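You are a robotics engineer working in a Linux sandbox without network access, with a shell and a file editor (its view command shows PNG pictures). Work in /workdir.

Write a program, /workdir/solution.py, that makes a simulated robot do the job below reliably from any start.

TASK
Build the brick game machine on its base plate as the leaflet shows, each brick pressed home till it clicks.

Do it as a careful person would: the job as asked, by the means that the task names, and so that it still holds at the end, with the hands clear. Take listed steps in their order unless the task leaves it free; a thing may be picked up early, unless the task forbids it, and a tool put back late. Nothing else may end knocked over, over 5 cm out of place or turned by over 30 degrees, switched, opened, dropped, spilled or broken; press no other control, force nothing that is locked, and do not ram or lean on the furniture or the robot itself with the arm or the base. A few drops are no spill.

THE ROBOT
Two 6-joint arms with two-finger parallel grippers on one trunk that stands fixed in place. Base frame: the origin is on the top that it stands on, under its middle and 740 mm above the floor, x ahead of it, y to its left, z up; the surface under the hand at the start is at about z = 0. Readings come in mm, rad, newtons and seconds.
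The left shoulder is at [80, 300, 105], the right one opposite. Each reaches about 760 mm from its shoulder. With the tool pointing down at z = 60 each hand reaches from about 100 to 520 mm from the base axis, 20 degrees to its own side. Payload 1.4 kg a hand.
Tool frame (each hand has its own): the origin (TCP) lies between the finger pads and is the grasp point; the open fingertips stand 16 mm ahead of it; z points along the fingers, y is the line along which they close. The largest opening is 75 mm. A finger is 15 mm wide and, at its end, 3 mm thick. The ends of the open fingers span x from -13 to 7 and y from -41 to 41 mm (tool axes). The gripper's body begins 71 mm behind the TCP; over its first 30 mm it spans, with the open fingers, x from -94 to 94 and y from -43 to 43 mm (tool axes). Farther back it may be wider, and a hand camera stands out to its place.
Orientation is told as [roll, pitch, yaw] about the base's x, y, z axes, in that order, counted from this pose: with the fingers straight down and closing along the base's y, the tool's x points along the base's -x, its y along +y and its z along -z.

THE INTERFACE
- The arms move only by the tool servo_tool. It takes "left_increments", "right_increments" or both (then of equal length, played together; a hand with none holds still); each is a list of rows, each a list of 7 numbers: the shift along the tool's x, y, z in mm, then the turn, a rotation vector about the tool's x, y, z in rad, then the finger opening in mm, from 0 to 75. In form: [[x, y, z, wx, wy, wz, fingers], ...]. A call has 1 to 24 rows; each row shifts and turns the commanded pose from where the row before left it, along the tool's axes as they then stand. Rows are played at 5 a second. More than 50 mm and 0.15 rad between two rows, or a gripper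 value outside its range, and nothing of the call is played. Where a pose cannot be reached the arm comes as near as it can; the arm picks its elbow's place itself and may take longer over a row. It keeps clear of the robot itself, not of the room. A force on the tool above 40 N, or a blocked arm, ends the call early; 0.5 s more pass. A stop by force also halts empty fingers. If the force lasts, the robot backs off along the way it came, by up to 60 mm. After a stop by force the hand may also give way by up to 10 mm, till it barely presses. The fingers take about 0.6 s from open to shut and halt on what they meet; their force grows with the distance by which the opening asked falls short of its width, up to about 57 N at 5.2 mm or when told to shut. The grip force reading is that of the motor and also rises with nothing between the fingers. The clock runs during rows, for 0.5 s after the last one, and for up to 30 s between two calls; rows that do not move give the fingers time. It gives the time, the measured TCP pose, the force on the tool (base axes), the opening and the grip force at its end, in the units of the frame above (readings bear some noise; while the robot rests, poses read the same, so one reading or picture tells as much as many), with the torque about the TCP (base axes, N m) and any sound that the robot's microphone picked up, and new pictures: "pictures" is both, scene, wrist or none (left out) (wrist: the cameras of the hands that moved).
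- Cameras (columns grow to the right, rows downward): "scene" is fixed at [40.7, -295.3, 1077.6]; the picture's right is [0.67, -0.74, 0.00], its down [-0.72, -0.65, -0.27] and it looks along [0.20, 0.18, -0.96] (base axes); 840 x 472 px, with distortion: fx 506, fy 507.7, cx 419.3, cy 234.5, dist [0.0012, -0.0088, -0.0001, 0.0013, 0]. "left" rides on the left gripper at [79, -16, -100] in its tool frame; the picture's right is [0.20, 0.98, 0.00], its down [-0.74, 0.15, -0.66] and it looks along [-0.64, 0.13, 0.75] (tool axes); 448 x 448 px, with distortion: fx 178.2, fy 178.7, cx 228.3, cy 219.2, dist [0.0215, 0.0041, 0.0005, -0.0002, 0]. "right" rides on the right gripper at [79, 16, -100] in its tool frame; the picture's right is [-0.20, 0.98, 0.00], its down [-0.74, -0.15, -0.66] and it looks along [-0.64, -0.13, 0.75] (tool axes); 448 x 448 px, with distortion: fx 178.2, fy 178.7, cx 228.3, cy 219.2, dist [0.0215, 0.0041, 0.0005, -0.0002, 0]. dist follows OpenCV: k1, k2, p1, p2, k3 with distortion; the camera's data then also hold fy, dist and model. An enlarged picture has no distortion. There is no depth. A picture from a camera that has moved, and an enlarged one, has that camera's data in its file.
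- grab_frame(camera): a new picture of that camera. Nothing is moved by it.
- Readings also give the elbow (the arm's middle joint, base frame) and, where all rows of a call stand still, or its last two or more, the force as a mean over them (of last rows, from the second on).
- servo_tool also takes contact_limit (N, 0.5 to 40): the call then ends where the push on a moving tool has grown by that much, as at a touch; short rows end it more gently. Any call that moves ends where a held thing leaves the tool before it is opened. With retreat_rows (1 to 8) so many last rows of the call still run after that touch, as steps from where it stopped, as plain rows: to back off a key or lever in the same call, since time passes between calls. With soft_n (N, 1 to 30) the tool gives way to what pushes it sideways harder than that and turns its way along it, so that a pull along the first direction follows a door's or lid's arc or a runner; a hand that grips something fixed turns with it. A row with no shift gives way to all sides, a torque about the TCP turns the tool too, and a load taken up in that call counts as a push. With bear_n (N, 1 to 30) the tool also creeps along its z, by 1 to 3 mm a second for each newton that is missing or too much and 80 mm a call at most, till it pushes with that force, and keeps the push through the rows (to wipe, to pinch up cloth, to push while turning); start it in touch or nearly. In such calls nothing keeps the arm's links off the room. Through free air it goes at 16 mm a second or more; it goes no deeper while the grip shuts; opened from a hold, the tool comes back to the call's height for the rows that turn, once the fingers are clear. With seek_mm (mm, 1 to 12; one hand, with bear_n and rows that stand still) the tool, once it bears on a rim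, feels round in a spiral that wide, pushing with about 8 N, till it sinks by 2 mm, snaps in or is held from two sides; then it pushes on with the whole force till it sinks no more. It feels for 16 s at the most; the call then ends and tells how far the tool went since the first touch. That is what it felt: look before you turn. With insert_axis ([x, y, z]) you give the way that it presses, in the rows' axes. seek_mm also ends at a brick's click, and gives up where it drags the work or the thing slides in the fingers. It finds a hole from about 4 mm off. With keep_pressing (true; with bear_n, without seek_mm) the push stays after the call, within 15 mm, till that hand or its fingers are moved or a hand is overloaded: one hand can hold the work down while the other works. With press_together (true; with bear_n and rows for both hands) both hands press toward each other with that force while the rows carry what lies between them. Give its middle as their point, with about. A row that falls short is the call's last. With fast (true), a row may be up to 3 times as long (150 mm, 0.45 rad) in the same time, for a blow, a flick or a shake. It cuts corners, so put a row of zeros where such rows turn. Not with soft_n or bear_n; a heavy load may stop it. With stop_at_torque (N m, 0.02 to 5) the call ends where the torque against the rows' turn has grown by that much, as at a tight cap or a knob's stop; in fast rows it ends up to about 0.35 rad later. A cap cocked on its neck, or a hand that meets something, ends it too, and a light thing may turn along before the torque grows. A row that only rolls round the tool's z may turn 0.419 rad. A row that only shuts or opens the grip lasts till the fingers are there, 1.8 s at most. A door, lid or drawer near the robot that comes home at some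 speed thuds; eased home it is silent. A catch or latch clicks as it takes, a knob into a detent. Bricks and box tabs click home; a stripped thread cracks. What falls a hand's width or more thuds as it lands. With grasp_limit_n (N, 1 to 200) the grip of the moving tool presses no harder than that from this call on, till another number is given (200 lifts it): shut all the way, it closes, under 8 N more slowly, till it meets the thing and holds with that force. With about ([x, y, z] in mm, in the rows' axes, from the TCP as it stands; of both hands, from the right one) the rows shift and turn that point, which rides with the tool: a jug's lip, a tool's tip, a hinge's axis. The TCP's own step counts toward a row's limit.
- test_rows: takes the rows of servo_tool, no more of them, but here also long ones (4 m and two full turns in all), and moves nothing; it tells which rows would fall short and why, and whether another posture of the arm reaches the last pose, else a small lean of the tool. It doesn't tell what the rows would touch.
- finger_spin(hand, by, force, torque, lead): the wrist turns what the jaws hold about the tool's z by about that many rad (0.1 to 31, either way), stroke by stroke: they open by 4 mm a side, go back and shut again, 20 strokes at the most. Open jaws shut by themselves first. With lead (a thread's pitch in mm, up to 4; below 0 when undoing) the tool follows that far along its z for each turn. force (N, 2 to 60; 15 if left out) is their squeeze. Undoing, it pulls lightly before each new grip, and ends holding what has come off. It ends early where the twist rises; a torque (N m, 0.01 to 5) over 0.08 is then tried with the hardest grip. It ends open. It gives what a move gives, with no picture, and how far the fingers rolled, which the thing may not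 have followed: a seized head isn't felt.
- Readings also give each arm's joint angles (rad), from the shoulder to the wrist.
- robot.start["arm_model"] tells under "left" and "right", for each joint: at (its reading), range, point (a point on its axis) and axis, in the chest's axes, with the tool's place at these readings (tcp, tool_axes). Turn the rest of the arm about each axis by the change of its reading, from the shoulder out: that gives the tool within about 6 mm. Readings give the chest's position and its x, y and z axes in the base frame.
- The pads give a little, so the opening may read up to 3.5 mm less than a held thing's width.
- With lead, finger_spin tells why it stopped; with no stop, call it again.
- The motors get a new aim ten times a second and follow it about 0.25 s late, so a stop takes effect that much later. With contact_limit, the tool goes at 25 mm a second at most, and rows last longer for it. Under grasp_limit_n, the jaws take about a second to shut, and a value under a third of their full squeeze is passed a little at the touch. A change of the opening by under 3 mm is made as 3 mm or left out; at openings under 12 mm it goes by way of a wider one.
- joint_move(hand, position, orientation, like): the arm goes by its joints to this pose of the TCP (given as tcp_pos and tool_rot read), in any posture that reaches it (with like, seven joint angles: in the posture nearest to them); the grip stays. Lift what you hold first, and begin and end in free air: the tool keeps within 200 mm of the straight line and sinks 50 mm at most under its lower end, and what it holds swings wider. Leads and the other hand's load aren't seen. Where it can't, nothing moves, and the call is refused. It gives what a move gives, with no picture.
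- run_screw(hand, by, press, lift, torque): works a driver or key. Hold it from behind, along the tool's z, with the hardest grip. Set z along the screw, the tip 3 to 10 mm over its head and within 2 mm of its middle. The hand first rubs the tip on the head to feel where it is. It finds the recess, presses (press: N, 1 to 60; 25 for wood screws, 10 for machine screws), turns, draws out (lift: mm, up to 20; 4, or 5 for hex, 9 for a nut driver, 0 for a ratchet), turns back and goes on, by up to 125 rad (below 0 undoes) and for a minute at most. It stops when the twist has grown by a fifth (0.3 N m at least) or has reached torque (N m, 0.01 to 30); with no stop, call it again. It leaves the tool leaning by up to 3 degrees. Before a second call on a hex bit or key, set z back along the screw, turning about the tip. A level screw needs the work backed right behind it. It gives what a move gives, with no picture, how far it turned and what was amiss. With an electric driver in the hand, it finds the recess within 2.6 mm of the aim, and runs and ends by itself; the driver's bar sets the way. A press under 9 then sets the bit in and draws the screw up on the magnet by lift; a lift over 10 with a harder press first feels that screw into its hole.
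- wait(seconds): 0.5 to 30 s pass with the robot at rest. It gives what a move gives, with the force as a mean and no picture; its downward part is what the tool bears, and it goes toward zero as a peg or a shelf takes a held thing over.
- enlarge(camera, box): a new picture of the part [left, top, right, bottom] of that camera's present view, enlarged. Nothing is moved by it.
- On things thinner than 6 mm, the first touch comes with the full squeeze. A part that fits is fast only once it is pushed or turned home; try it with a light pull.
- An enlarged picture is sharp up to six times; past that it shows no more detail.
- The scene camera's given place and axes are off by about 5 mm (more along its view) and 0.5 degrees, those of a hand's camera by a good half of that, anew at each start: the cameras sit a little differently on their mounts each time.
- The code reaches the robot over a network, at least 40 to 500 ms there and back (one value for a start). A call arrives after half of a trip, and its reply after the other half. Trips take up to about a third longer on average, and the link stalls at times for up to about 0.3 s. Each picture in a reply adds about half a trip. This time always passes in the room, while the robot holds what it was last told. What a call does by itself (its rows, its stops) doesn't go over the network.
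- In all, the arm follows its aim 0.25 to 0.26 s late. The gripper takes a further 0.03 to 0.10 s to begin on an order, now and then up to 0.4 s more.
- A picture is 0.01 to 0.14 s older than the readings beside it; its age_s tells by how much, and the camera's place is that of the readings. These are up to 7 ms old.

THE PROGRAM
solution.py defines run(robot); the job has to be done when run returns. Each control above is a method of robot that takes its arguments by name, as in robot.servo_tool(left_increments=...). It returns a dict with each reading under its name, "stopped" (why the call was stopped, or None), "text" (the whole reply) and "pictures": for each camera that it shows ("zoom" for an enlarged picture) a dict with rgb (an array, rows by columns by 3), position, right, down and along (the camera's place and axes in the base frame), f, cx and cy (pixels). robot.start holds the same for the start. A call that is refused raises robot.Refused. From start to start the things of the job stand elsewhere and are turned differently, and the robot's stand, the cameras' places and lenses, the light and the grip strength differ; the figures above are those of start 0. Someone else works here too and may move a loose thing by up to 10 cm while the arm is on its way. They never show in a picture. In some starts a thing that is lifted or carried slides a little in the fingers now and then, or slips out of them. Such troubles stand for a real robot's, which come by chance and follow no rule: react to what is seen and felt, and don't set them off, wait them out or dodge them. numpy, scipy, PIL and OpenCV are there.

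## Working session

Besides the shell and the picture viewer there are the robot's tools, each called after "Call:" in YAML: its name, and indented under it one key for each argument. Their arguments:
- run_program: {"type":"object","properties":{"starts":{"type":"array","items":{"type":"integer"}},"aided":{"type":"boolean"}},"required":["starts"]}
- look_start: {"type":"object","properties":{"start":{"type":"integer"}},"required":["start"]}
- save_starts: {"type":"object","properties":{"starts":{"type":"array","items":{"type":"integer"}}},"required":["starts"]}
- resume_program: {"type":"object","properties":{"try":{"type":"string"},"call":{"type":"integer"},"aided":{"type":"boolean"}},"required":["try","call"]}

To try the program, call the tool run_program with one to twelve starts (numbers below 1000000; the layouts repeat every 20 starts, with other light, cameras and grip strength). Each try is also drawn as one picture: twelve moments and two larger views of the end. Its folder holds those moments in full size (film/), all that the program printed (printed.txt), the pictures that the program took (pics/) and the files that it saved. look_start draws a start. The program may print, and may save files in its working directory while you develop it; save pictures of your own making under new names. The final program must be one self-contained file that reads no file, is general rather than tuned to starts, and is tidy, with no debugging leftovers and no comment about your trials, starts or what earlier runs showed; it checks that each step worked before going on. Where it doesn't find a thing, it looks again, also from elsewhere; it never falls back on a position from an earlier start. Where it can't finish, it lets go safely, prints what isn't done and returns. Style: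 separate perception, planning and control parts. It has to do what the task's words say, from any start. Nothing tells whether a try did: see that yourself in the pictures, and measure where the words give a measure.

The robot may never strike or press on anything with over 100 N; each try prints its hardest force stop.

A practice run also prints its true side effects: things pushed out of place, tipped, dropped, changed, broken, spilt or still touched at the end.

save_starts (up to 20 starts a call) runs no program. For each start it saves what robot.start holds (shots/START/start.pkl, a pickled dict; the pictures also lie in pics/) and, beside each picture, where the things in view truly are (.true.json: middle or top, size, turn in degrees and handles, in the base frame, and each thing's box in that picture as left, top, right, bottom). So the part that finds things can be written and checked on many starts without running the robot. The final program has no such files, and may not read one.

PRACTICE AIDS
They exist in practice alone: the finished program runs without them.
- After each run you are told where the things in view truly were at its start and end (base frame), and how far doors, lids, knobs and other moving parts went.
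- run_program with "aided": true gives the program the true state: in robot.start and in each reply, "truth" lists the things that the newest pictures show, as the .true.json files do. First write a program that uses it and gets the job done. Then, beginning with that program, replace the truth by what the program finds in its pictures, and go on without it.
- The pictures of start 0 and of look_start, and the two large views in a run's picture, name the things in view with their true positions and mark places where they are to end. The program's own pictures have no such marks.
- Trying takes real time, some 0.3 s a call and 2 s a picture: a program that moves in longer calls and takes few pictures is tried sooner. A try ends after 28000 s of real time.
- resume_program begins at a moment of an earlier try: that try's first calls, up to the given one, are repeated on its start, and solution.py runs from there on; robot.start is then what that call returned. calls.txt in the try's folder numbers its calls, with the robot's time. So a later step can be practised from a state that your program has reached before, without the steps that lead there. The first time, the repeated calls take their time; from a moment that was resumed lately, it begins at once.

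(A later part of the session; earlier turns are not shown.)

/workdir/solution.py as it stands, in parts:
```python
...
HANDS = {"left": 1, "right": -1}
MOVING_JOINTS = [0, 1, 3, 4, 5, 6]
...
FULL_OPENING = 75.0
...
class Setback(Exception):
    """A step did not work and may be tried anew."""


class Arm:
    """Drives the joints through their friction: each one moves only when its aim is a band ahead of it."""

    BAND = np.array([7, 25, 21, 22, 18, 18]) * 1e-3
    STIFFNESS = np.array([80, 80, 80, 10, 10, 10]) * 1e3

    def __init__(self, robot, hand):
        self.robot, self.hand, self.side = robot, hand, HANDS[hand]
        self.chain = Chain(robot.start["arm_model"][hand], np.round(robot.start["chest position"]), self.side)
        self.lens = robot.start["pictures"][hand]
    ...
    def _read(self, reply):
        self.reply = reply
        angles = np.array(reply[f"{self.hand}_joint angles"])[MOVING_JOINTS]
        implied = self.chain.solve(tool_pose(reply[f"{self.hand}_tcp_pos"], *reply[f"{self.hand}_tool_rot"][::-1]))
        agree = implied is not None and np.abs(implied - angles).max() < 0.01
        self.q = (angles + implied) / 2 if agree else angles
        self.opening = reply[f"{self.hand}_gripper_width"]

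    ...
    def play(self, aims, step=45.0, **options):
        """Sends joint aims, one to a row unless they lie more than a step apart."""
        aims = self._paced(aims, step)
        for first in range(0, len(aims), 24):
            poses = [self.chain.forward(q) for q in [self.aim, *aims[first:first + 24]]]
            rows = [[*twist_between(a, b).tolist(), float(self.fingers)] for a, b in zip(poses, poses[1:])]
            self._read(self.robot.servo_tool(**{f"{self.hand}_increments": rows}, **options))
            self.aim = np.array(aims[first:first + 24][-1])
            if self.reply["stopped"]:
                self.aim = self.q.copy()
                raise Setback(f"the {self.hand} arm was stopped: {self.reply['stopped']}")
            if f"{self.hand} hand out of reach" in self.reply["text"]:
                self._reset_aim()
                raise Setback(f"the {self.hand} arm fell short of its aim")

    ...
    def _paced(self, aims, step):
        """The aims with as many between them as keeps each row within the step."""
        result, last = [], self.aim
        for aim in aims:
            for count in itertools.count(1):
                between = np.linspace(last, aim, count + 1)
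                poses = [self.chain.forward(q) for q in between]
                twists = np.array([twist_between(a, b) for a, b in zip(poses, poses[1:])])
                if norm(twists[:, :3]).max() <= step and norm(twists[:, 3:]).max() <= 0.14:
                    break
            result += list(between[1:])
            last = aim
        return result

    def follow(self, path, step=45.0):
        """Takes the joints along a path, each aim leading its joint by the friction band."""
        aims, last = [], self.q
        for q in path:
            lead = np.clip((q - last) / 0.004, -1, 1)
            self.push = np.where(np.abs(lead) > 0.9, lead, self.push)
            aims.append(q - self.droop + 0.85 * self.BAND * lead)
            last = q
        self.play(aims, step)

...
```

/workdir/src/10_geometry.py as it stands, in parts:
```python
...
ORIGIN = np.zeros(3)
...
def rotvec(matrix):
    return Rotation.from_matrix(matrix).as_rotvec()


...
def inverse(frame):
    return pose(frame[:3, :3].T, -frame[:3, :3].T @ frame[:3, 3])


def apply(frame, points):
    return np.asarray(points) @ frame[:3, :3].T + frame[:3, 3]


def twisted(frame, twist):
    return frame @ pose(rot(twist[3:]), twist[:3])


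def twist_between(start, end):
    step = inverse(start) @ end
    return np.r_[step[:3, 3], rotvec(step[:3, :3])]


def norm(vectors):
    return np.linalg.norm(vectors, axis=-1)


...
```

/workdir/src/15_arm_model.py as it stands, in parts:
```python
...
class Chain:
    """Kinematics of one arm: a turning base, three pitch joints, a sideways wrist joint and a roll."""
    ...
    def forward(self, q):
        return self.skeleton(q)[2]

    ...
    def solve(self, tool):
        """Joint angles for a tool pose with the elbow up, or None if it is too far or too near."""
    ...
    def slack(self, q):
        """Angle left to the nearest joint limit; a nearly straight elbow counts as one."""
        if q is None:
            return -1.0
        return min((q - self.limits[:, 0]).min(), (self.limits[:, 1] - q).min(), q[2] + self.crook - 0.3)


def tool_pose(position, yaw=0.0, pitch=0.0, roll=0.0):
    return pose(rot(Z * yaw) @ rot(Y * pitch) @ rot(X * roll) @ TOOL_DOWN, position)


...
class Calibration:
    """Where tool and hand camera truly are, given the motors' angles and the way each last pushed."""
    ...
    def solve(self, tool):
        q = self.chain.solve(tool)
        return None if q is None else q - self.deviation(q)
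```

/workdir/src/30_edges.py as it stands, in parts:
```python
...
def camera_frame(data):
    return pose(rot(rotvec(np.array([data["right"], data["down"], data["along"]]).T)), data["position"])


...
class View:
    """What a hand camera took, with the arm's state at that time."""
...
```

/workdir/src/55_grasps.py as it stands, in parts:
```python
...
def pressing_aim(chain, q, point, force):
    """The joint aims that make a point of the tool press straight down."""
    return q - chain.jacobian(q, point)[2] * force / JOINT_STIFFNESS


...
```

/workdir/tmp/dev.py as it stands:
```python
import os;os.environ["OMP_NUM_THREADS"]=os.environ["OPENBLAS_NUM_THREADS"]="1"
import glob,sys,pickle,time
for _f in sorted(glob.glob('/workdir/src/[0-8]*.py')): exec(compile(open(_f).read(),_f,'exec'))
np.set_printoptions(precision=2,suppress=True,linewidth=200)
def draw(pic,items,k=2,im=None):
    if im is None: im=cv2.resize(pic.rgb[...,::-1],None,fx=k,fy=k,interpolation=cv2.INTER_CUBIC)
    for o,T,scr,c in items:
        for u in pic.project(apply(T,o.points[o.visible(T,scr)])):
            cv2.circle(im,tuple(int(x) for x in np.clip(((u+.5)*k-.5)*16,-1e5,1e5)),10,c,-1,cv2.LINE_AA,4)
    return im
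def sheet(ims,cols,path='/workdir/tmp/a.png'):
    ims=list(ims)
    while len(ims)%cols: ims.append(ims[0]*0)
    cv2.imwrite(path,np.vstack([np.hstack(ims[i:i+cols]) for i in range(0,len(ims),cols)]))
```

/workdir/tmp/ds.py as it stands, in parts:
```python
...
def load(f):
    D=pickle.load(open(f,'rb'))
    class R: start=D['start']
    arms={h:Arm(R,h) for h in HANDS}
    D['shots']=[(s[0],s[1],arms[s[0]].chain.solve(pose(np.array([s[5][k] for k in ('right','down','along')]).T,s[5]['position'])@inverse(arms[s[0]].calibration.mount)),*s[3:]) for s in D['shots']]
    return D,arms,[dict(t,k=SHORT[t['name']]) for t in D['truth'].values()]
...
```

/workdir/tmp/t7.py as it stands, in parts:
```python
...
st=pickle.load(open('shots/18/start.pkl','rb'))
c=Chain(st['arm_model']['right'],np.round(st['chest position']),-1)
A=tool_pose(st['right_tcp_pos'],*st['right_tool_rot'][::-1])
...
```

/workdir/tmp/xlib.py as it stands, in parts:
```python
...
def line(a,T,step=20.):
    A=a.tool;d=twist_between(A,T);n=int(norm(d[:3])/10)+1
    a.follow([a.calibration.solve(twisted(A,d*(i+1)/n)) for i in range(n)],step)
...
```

```bash
cd /workdir && python3 -c "
import pickle
L=pickle.load(open('runs/015_start8/log.pkl','rb'))
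for n,k,x in L:
    if x.get('heard'): print(x['text']); print(x.keys()); break
for n,k,x in L:
    if n=='enlarge': print(x['text']); print(x.keys()); print({a:b for a,b in x['pictures']['zoom'].items() if a!='rgb'}); break
print(L[-1][2].get('truth',[None])[0])
"; sed -n 1,12p runs/015_start8/calls.txt | cut -c1-200
```

```text
t: 287.2
left_tcp_pos: [400.1, 291.9, 115.4]
left_tool_rot: [-0.021, -0.005, 0.009]
left_contact_force: [-0.6, 0.3, 0.0]
left_torque: [0.01, -0.01, 0.0]
left_gripper_width: 75.0
left_grasp_force: 0.2
left_joint angles: [0.012, 0.435, 0.0, 1.332, 1.37, 1.552, 0.021]
left_elbow: [190.9, 298.0, 344.9]
right_tcp_pos: [286.9, -117.8, 50.7]
right_tool_rot: [-0.026, 0.072, -0.587]
right_contact_force: [-0.6, 1.2, 19.7]
right_torque: [-0.14, -0.23, 0.04]
right_gripper_width: 0.0
right_grasp_force: 42.2
right_joint angles: [0.513, 0.227, 0.0, 1.887, 1.084, 1.52, 1.096]
right_elbow: [128.9, -260.9, 362.1]
right joints allow a turn about the tool's z of: [0.873, -3.316]
chest position: [0.0, -0.1, 104.8]
chest axes: [[1.0, 0.0, 0.0002], [0.0, 1.0, -0.0001], [-0.0002, 0.0001, 1.0]]
heard: click
dict_keys(['stopped', 'text', 't', 'left_tcp_pos', 'left_tool_rot', 'left_contact_force', 'left_torque', 'left_gripper_width', 'left_grasp_force', 'left_joint angles', 'left_elbow', 'right_tcp_pos', 'right_tool_rot', 'right_contact_force', 'right_torque', 'right_gripper_width', 'right_grasp_force', 'right_joint angles', 'right_elbow', "right joints allow a turn about the tool's z of", 'chest position', 'chest axes', 'heard', 'truth', 'pictures'])
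2.66 times; it has an f, cx and cy of its own
dict_keys(['stopped', 'text', '2.66 times; it has an f, cx and cy of its own', 'truth', 'pictures'])
{'position': array([ 320.9, -277.2,  223.6]), 'right': array([0.209 , 0.9778, 0.0156]), 'down': array([ 0.7431, -0.1691,  0.6475]), 'along': array([ 0.6357, -0.1237, -0.762 ]), 'f': 474.7, 'cx': 220.6, 'cy': 233.7, 'age_s': 0.099}
{'name': 'grey base plate', 'centre': [322.0, -146.0, 14.0], 'size': [96.0, 96.0, 11.0], 'yaw': -126.0, 'tilt': 0, 'foot_top_z': [9.0, 20.0]}
1 0.2 s enlarge
2 2.3 s servo_tool
3 2.6 s enlarge
4 5.7 s servo_tool
5 6.0 s enlarge
6 9.2 s servo_tool
7 9.5 s enlarge
8 12.7 s servo_tool
9 13.0 s enlarge
10 15.5 s servo_tool
11 17.1 s servo_tool
12 17.4 s enlarge
```

```bash
cd /workdir && cut -c1-170 runs/017_start2/printed.txt | tail -32; python3 -c "
import pickle,glob,collections
C=collections.Counter()
for f in glob.glob('runs/0[012]*/log.pkl'):
    try: L=pickle.load(open(f,'rb'))
    except Exception as e: continue
    for e in L:
        try: n,k,x=e
        except: break
        if isinstance(x,dict): C[(n,x.get('heard'),x.get('stopped'))]+=1
print(C)"
```

```text
/workdir/runs/017_start2 True 2
['stopped', 'text', 't', 'left_tcp_pos', 'left_tool_rot', 'left_contact_force', 'left_torque', 'left_gripper_width', 'left_grasp_force', 'left_joint angles', 'left_elbow'
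still None [-0.3, 0.5, 27.1] [0.03, -0.11, -0.04] [292.0, -142.5, 61.6] [-0.002, 0.101, 0.047] 200.95234274864197
150 None [-1.3, 0.9, 27.4] [-0.05, -0.13, -0.04] [291.9, -142.7, 61.5] [-0.002, 0.103, 0.047] 206.11924147605896
300 None [0.5, 1.0, 27.4] [0.07, -0.1, -0.08] [291.7, -142.7, 61.6] [0.0, 0.103, 0.047] 212.34556984901428
450 None [-0.2, 1.3, 26.4] [0.05, -0.09, 0.01] [292.9, -142.1, 62.0] [0.0, 0.101, 0.047] 217.66298079490662
3 None [-0.3, 0.1, 28.8] [0.07, -0.26, -0.05] [291.5, -142.9, 59.8] [-0.005, 0.11, 0.047] 219.09784841537476
6 None [1.8, 1.8, 32.3] [0.0, -0.14, -0.03] [291.6, -143.0, 58.9] [-0.006, 0.112, 0.047] 220.55674147605896
9 None [1.7, 1.5, 35.1] [0.03, -0.13, 0.02] [291.6, -143.0, 58.8] [-0.005, 0.11, 0.047] 222.02952909469604
12 None [0.7, 2.2, 37.6] [-0.02, -0.23, -0.02] [291.7, -143.1, 58.6] [-0.007, 0.11, 0.045] 223.64245676994324
Counter({('servo_tool', None, None): 623, ('enlarge', None, None): 255, ('grab_frame', None, None): 18, ('servo_tool', 'click', None): 9, ('servo_tool', 'pop', None): 7, ('servo_tool', 'click, pop', None): 3, ('joint_move', None, None): 2, ('servo_tool', 'pop, click', None): 1})
```

```bash
cd /workdir && grep -n "##" runs/015_start2/printed.txt; cut -c1-170 runs/015_start2/printed.txt | tail -12; cat runs/016_start8/printed.txt | tail -9 | cut -c1-150
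```

```text
4:## teal 2x4 brick 0.86 grasp err [-0.39 -0.23  0.06 -0.   -0.    0.  ]
49:## black 2x4 plate 0.79 grasp err [-0.5   0.56 -0.44 -0.01 -0.    0.  ]
68:## white 1x2 plate 0.69 grasp err [-0.13 -0.42  0.16  0.   -0.    0.  ]
91:## purple 1x2 brick 0.87 grasp err [-0.49  0.2  -0.67 -0.   -0.   -0.  ]
    touch 0.79 0.66 rel [ 2.7  4.3  3.6  0.3 -0.3 -1.1] hand [ 0.2  0.1 -0.2 -8.1  0.3 -0.4] W [ 345.5 -113.7    8.7]
    L0.5 0.77 0.67 rel [ 2.7  4.4  3.4  0.3 -0.2 -1.2] hand [ 0.2  0.1 -0.4 -8.2  0.3 -0.4] W [ 345.3 -113.4    8.6]
    L1 0.78 0.67 rel [ 2.7  4.4  3.4  0.3 -0.2 -1.2] hand [ 0.2  0.2 -0.5 -8.2  0.4 -0.4] W [ 345.  -113.1    8.7]
    L1.5 0.79 0.67 rel [ 2.8  4.5  3.3  0.2 -0.4 -1.3] hand [ 0.3  0.2 -0.6 -8.2  0.2 -0.5] W [ 344.6 -113.2    8.4]
    L2 0.78 0.67 rel [ 2.8  4.5  3.3  0.2 -0.4 -1.3] hand [ 0.3  0.2 -0.6 -8.3  0.2 -0.5] W [ 344.5 -113.2    8.4]
    L2.5 0.77 0.67 rel [ 2.7  4.3  3.4  0.3 -0.3 -1.3] hand [ 0.2  0.1 -0.4 -8.1  0.3 -0.5] W [ 344.3 -113.     8.4]
    L3 0.77 0.68 rel [ 2.7  4.3  3.5  0.1 -0.2 -1.3] hand [ 0.2  0.1 -0.3 -8.1  0.2 -0.6] W [ 343.3 -112.8    8.5]
    L3.5 0.79 0.68 rel [ 2.7  4.2  3.6 -0.4  0.2 -1.1] hand [ 0.2  0.1 -0.2 -8.1  0.2 -0.5] W [ 340.8 -111.1    8.7]
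    L4 0.82 0.68 rel [ 2.6  4.1  3.6 -1.3  0.6 -0.9] hand [ 0.2  0.1 -0.2 -8.1  0.  -0.5] W [ 336.4 -109.5    8.6]
    F12 [-1.2, 0.2, 14.2] [] 0.79 0.69 rel [ 2.6  4.1  3.5 -1.2  0.9 -0.8] hand [ 0.2  0.1 -0.2 -8.1  0.2 -0.4] W [ 338.6 -110.4    8.1]
    F18 [-1.0, -0.1, 20.6] ['heard: click'] 0.81 0.68 rel [ 2.7  4.3  3.2 -1.1  0.4 -0.8] hand [ 0.4  0.1 -0.  -8.  -0.1 -0.4] W [ 338.5 -110.7    7.9]
    open 0.30 0.67 rel [ 1.5  1.9  6.4 -1.   2.  -8. ] hand [-0.9 -1.9  3.4 -8.   1.  -7.6] W [ 338.  -109.3    9.1]
['stopped', 'text', 't', 'left_tcp_pos', 'left_tool_rot', 'left_contact_force', 'left_torque', 'left_gripper_width', 'left_grasp_force', 'left_joint a
still None [-1.7, -0.1, 24.8] [0.22, -0.33, -0.1] [300.7, -122.6, 33.0] [0.0, 0.049, -0.569] 779.6551866531372
150 None [-3.0, 0.0, 25.6] [0.34, -0.6, -0.17] [300.8, -122.6, 32.9] [0.0, 0.049, -0.569] 785.6505355834961
300 None [-1.8, 1.7, 25.9] [0.37, -0.58, -0.19] [300.8, -122.7, 33.5] [0.001, 0.047, -0.569] 791.3143861293793
450 None [0.2, 0.9, 26.6] [0.28, -0.42, -0.12] [301.1, -122.2, 34.3] [0.004, 0.047, -0.569] 797.2319631576538
3 None [1.1, 1.9, 28.3] [0.36, -0.5, -0.12] [300.5, -122.6, 31.9] [-0.003, 0.049, -0.569] 799.5698034763336
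6 None [-2.4, 0.2, 30.7] [0.34, -0.68, -0.14] [300.5, -122.8, 31.4] [-0.005, 0.05, -0.569] 801.502516746521
9 None [-0.9, 1.6, 30.9] [0.35, -0.44, -0.16] [300.4, -123.0, 31.2] [-0.005, 0.049, -0.569] 803.5585422515869
12 None [-1.6, -0.4, 33.0] [0.47, -0.49, -0.14] [300.5, -123.1, 30.8] [-0.005, 0.049, -0.569] 805.4230396747589
```

```bash
cd /workdir && cat > src/60_arm.py <<'EOF'


# =============================================================================
# Control: one soft arm with its gripper and camera
# =============================================================================

class Setback(Exception):
    """A step did not work and may be tried anew."""


class Arm:
    """Drives the joints through their friction: each one moves only when its aim is a band ahead of it."""

    BAND = np.array([7, 25, 21, 22, 18, 18]) * 1e-3
    BREAKAWAY = np.array([[12, 40, 30, 28, 25, 24], [12, 31, 28, 25, 25, 24]]) * 1e-3
    PULSE_GAIN = 0.5
    PULSE_SCATTER = np.array([1.2, 1.5, 2.5, 1.5, 1.5, 2.0]) * 1e-3
    SHOULDER = np.eye(6)[1]

    def __init__(self, robot, hand):
        self.robot, self.hand, self.side = robot, hand, HANDS[hand]
        self.chain = Chain(robot.start["arm_model"][hand], np.round(robot.start["chest position"]), self.side)
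        self.lens = robot.start["pictures"][hand]
        self.sounds = []
        self._read(robot.start)
        self.aim = self.q.copy()
        self.push = np.zeros(6)
        self.breakaway = self.BREAKAWAY.copy()
        self.fingers = FULL_OPENING
        self.held = None
        self.given_mount = inverse(self.chain.forward(self.q)) @ camera_frame(self.lens)
        self.calibration = Calibration(self.chain, self.given_mount)

    def _read(self, reply):
        self.reply = reply
        angles = np.array(reply[f"{self.hand}_joint angles"])[MOVING_JOINTS]
        implied = self.chain.solve(tool_pose(reply[f"{self.hand}_tcp_pos"], *reply[f"{self.hand}_tool_rot"][::-1]))
        agree = implied is not None and np.abs(implied - angles).max() < 0.01
        self.q = (angles + implied) / 2 if agree else angles
        self.opening = reply[f"{self.hand}_gripper_width"]
        self.force = np.array(reply[f"{self.hand}_contact_force"])
        self.sounds += (reply.get("heard") or "").replace(",", " ").split()

    @property
    def tool(self):
        return self.calibration.tool(self.q, self.push)

    def posture(self, tool):
        q = self.calibration.solve(tool)
        if self.chain.slack(q) < 0.025:
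            raise Setback(f"the {self.hand} arm does not reach")
        return q

    def play(self, aims, step=45.0):
        """Sends joint aims, one to a row unless they lie more than a step apart."""
        aims = self._paced(np.clip(aims, *(self.chain.limits + [0.012, -0.012]).T), step)
        for first in range(0, len(aims), 24):
            poses = [self.chain.forward(q) for q in [self.aim, *aims[first:first + 24]]]
            rows = [[*twist_between(a, b).tolist(), float(self.fingers)] for a, b in zip(poses, poses[1:])]
            self._read(self.robot.servo_tool(**{f"{self.hand}_increments": rows}))
            self.aim = np.array(aims[first:first + 24][-1])
            if self.reply["stopped"]:
                self.aim = self.q.copy()
                raise Setback(f"the {self.hand} arm was stopped: {self.reply['stopped']}")
            if f"{self.hand} hand out of reach" in self.reply["text"]:
                self._reset_aim()
                raise Setback(f"the {self.hand} arm fell short of its aim")

    def _reset_aim(self):
        self.aim = self.q.copy()
        self._read(self.robot.joint_move(hand=self.hand, position=self.reply[f"{self.hand}_tcp_pos"],
                                         orientation=self.reply[f"{self.hand}_tool_rot"]))

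    def _paced(self, aims, step):
        """The aims with as many between them as keeps each row within the step."""
        result, last = [], self.aim
        for aim in aims:
            for count in itertools.count(1):
                between = np.linspace(last, aim, count + 1)
                poses = [self.chain.forward(q) for q in between]
                twists = np.array([twist_between(a, b) for a, b in zip(poses, poses[1:])])
                if norm(twists[:, :3]).max() <= step and norm(twists[:, 3:]).max() <= 0.14:
                    break
            result += list(between[1:])
            last = aim
        return result

    def follow(self, path, step=45.0):
        """Takes the joints along a path, each aim leading its joint by the friction band."""
        aims, last = [], self.q
        for q in path:
            lead = np.clip((q - last) / 0.004, -1, 1)
            self.push = np.where(np.abs(lead) > 0.9, lead, self.push)
            aims.append(q + 0.85 * self.BAND * lead)
            last = q
        self.play(aims + aims[-1:] * (2 if step > 30 else 1), step)

    def slide(self, tool):
        """Takes the tool to a pose along a straight line."""
        start, step = self.tool, twist_between(self.tool, tool)
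        shares = np.linspace(0, 1, int(norm(step[:3]) / 25) + 2)[1:]
        path = [self.posture(twisted(start, step * share)) for share in shares]
        taut = self.q + 0.85 * self.BAND * np.clip((path[0] - self.q) / 0.004, -1, 1)
        self.play([taut])
        self.follow(path, 15.0)

    def misalignment(self, carried, target, tolerance, hover=0.0):
        """How far a frame that rides on the tool is from its target, and how the joints change that, in tolerances.

        With a hover, the frame is to wait that high, where the shoulder alone will bring it down onto the target.
        """
        now, jacobian = self.tool @ carried, self.chain.jacobian(self.q, carried[:3, 3])
        error = np.r_[target[:3, 3] - now[:3, 3], rotvec(target[:3, :3] @ now[:3, :3].T)]
        landing = np.eye(6)
        if hover:
            landing[[0, 1, 3, 4, 5], 2] = -jacobian[[0, 1, 3, 4, 5], 1] / jacobian[2, 1]
        return (landing @ error + hover * np.eye(6)[2]) / tolerance, landing @ jacobian / tolerance[:, None]

    def nudge(self, error, effect):
        """Lessens a misalignment by a brief pulse on the joints that are worth their scatter."""
        def plan(joints):
            change = np.zeros(6)
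            change[list(joints)] = np.linalg.lstsq(effect[:, joints], error, rcond=None)[0]
            scatter = np.hypot(self.PULSE_SCATTER, 0.25 * change) * (change != 0)
            return norm(error - effect @ change) ** 2 + ((effect * scatter) ** 2).sum(), change

        choices = (joints for count in range(1, 7) for joints in itertools.combinations(range(6), count))
        change = min(map(plan, choices), key=lambda option: option[0])[1]
        start, way, size = self.q, np.sign(change), np.abs(change)
        entries = (way > 0).astype(int), range(6)
        pulse = self.breakaway[entries] + np.minimum(size / self.PULSE_GAIN, size + 0.012)
        self.play([start + way * pulse, start + change], 49.0)
        self.push = np.where(way != 0, way, self.push)
        lacking = way * (start + change - self.q) / self.PULSE_GAIN
        self.breakaway[entries] += np.clip(lacking * 0.7 / (1 + size / 0.006), -0.004, 0.004)
        self.breakaway = np.clip(self.breakaway, 0.6 * self.BREAKAWAY, 1.7 * self.BREAKAWAY)

    def align(self, carried, target, tolerance, hover=0.0, tries=8):
        for _ in range(tries):
            error, effect = self.misalignment(carried, target, tolerance, hover)
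            if within_tolerance(error):
                break
            self.nudge(error, effect)

    def lower(self, point, height):
        """Brings a point of the tool down to a height by the shoulder, while friction holds the other joints."""
        drop = (height - apply(self.tool, point)[2]) / self.chain.jacobian(self.q, point)[2, 1]
        self.push[1] = 1
        self.play(self.q + np.outer(self.BAND[1] + np.linspace(0, drop, 3), self.SHOULDER), 12.0)

    def press(self, point, force, tilt=ORIGIN):
        """Presses a point of the tool straight down, and rocks the tool about it by the tilt."""
        rocking = np.linalg.solve(self.chain.jacobian(self.q, point), np.r_[ORIGIN, tilt])
        lead = self.BAND * (np.clip(rocking / 0.003, -1, 1) if tilt.any() else self.SHOULDER)
        aim = pressing_aim(self.chain, self.q, point, force) + rocking + lead
        self.play(np.linspace(self.aim, aim, 4)[1:])

    def relax(self):
        self.play(np.linspace(self.aim, self.q - 0.8 * self.BAND * self.SHOULDER, 3)[1:])

    def grip(self, opening):
        self.fingers = opening
        self.play([self.aim] * 2)

    def take(self, area):
        """A view of an area of the hand's picture, once the arm is at rest."""
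        for _ in range(3):
            data = self.robot.enlarge(camera=self.hand, box=list(area))["pictures"]["zoom"]
            view = View(data, self.calibration, self.q, self.push.copy(), self.opening)
            moved = twist_between(self.chain.forward(self.q) @ self.given_mount, camera_frame(data))
            if norm(moved[:3]) < 1.5 and norm(moved[3:]) < 0.005:
                break
            self.play([self.aim])
        return view

    def look(self, points, margin=12.0):
        """A view that shows the given points of the base frame."""
        seen = apply(inverse(self.tool @ self.calibration.mount), points)
        flat = seen[:, :2] / np.maximum(seen[:, 2:], 30)
        flat *= 1 + self.lens["dist"][0] * (flat ** 2).sum(1, keepdims=True)
        size = np.array(self.lens["rgb"].shape[1::-1])
        pixels = np.clip(flat * self.lens["f"] + [self.lens["cx"], self.lens["cy"]], 0, size)
        side = int(np.clip(np.ptp(pixels, axis=0).max() + 2 * margin, size.min() / 5, size.min()))
        left, top = np.clip((pixels.min(0) + pixels.max(0) - side) / 2, 0, size - side).astype(int).tolist()
        return self.take([left, top, left + side, top + side])


def tolerances(across, height, tilt, yaw):
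    return np.array([across, across, height, tilt, tilt, yaw])


def within_tolerance(error, factor=1.0):
    return max(norm(error[:2]), abs(error[2]), norm(error[3:5]), abs(error[5])) < factor
EOF
python3 - <<'EOF'
exec(open('/workdir/tmp/dev.py').read())
# noise of readings: joints vs tcp vs camera frame
L=pickle.load(open('/workdir/runs/022_start16/log.pkl','rb'))
class R: start=pickle.load(open('/workdir/shots/16/start.pkl','rb'))
for h in HANDS:
    a=Arm(R,h);A=[];B=[];C=[]
    for n,k,x in L:
        if n=='servo_tool':
            an=np.array(x[h+'_joint angles'])[MOVING_JOINTS];im=a.chain.solve(tool_pose(x[h+'_tcp_pos'],*x[h+'_tool_rot'][::-1]));A.append(an);B.append(im)
        elif n=='enlarge' and k['camera']==h and A:
            c=a.chain.solve(camera_frame(x['pictures']['zoom'])@inverse(a.given_mount));C.append(np.r_[c-an,c-im])
    A=np.array(A);B=np.array(B);print(h,'mad step angles',np.abs(np.diff(A,axis=0))[-80:].mean(0)*1e3,'implied',np.abs(np.diff(B,axis=0))[-80:].mean(0)*1e3,'diff sd',(A-B).std(0)*1e3)
    if C:print(np.array(C)[-80:].std(0)*1e3,np.array(C)[-80:].mean(0)*1e3)
EOF
```

```text
left mad step angles nan implied nan diff sd nan
right mad step angles nan implied nan diff sd nan<stdin>:12: RuntimeWarning: Mean of empty slice.
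numpy/_core/_methods.py:144: RuntimeWarning: invalid value encountered in scalar divide
  ret = ret.dtype.type(ret / rcount)
numpy/_core/_methods.py:222: RuntimeWarning: Degrees of freedom <= 0 for slice
  ret = _var(a, axis=axis, dtype=dtype, out=out, ddof=ddof,
numpy/_core/_methods.py:180: RuntimeWarning: invalid value encountered in divide
  arrmean = um.true_divide(arrmean, div, out=arrmean,
numpy/_core/_methods.py:214: RuntimeWarning: invalid value encountered in scalar divide
  ret = ret.dtype.type(ret / rcount)
```

```bash
cd /workdir && python3 - <<'EOF'
exec(open('/workdir/tmp/dev.py').read())
L=pickle.load(open('/workdir/runs/015_start2/log.pkl','rb'))
class R: start=pickle.load(open('/workdir/shots/2/start.pkl','rb'))
for h in HANDS:
    a=Arm(R,h);A=[];B=[];C=[]
    for n,k,x in L:
        if n=='servo_tool':
            an=np.array(x[h+'_joint angles'])[MOVING_JOINTS];im=a.chain.solve(tool_pose(x[h+'_tcp_pos'],*x[h+'_tool_rot'][::-1]));A.append(an);B.append(im)
        elif n=='enlarge' and k['camera']==h and A:
            c=a.chain.solve(camera_frame(x['pictures']['zoom'])@inverse(a.given_mount));C.append(np.r_[c-an,c-im])
    A=np.array(A);B=np.array(B);print(h,'mad step angles',np.abs(np.diff(A,axis=0))[-80:].mean(0)*1e3,'implied',np.abs(np.diff(B,axis=0))[-80:].mean(0)*1e3,'diff sd',(A-B).std(0)*1e3)
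    if C:print(np.array(C)[-80:].std(0)*1e3,np.array(C)[-80:].mean(0)*1e3)
EOF
```

```text
left mad step angles [0. 0. 0. 0. 0. 0.] implied [0.08 0.   0.   0.   0.   0.08] diff sd [0.1 0.  0.  0.  0.  0.1]
right mad step angles [29.45 17.09 29.07 26.95  4.6  19.32] implied [29.67 17.38 29.36 26.99  4.78 19.7 ] diff sd [0.73 0.93 1.08 1.01 0.77 0.9 ]
[0.75 0.71 0.77 1.   0.63 0.68 0.52 0.71 1.   1.2  0.68 0.76] [ 0.3   0.22  0.24  0.42 -1.03 -0.53  0.53  0.08  0.37  0.51 -0.94 -0.36]
```

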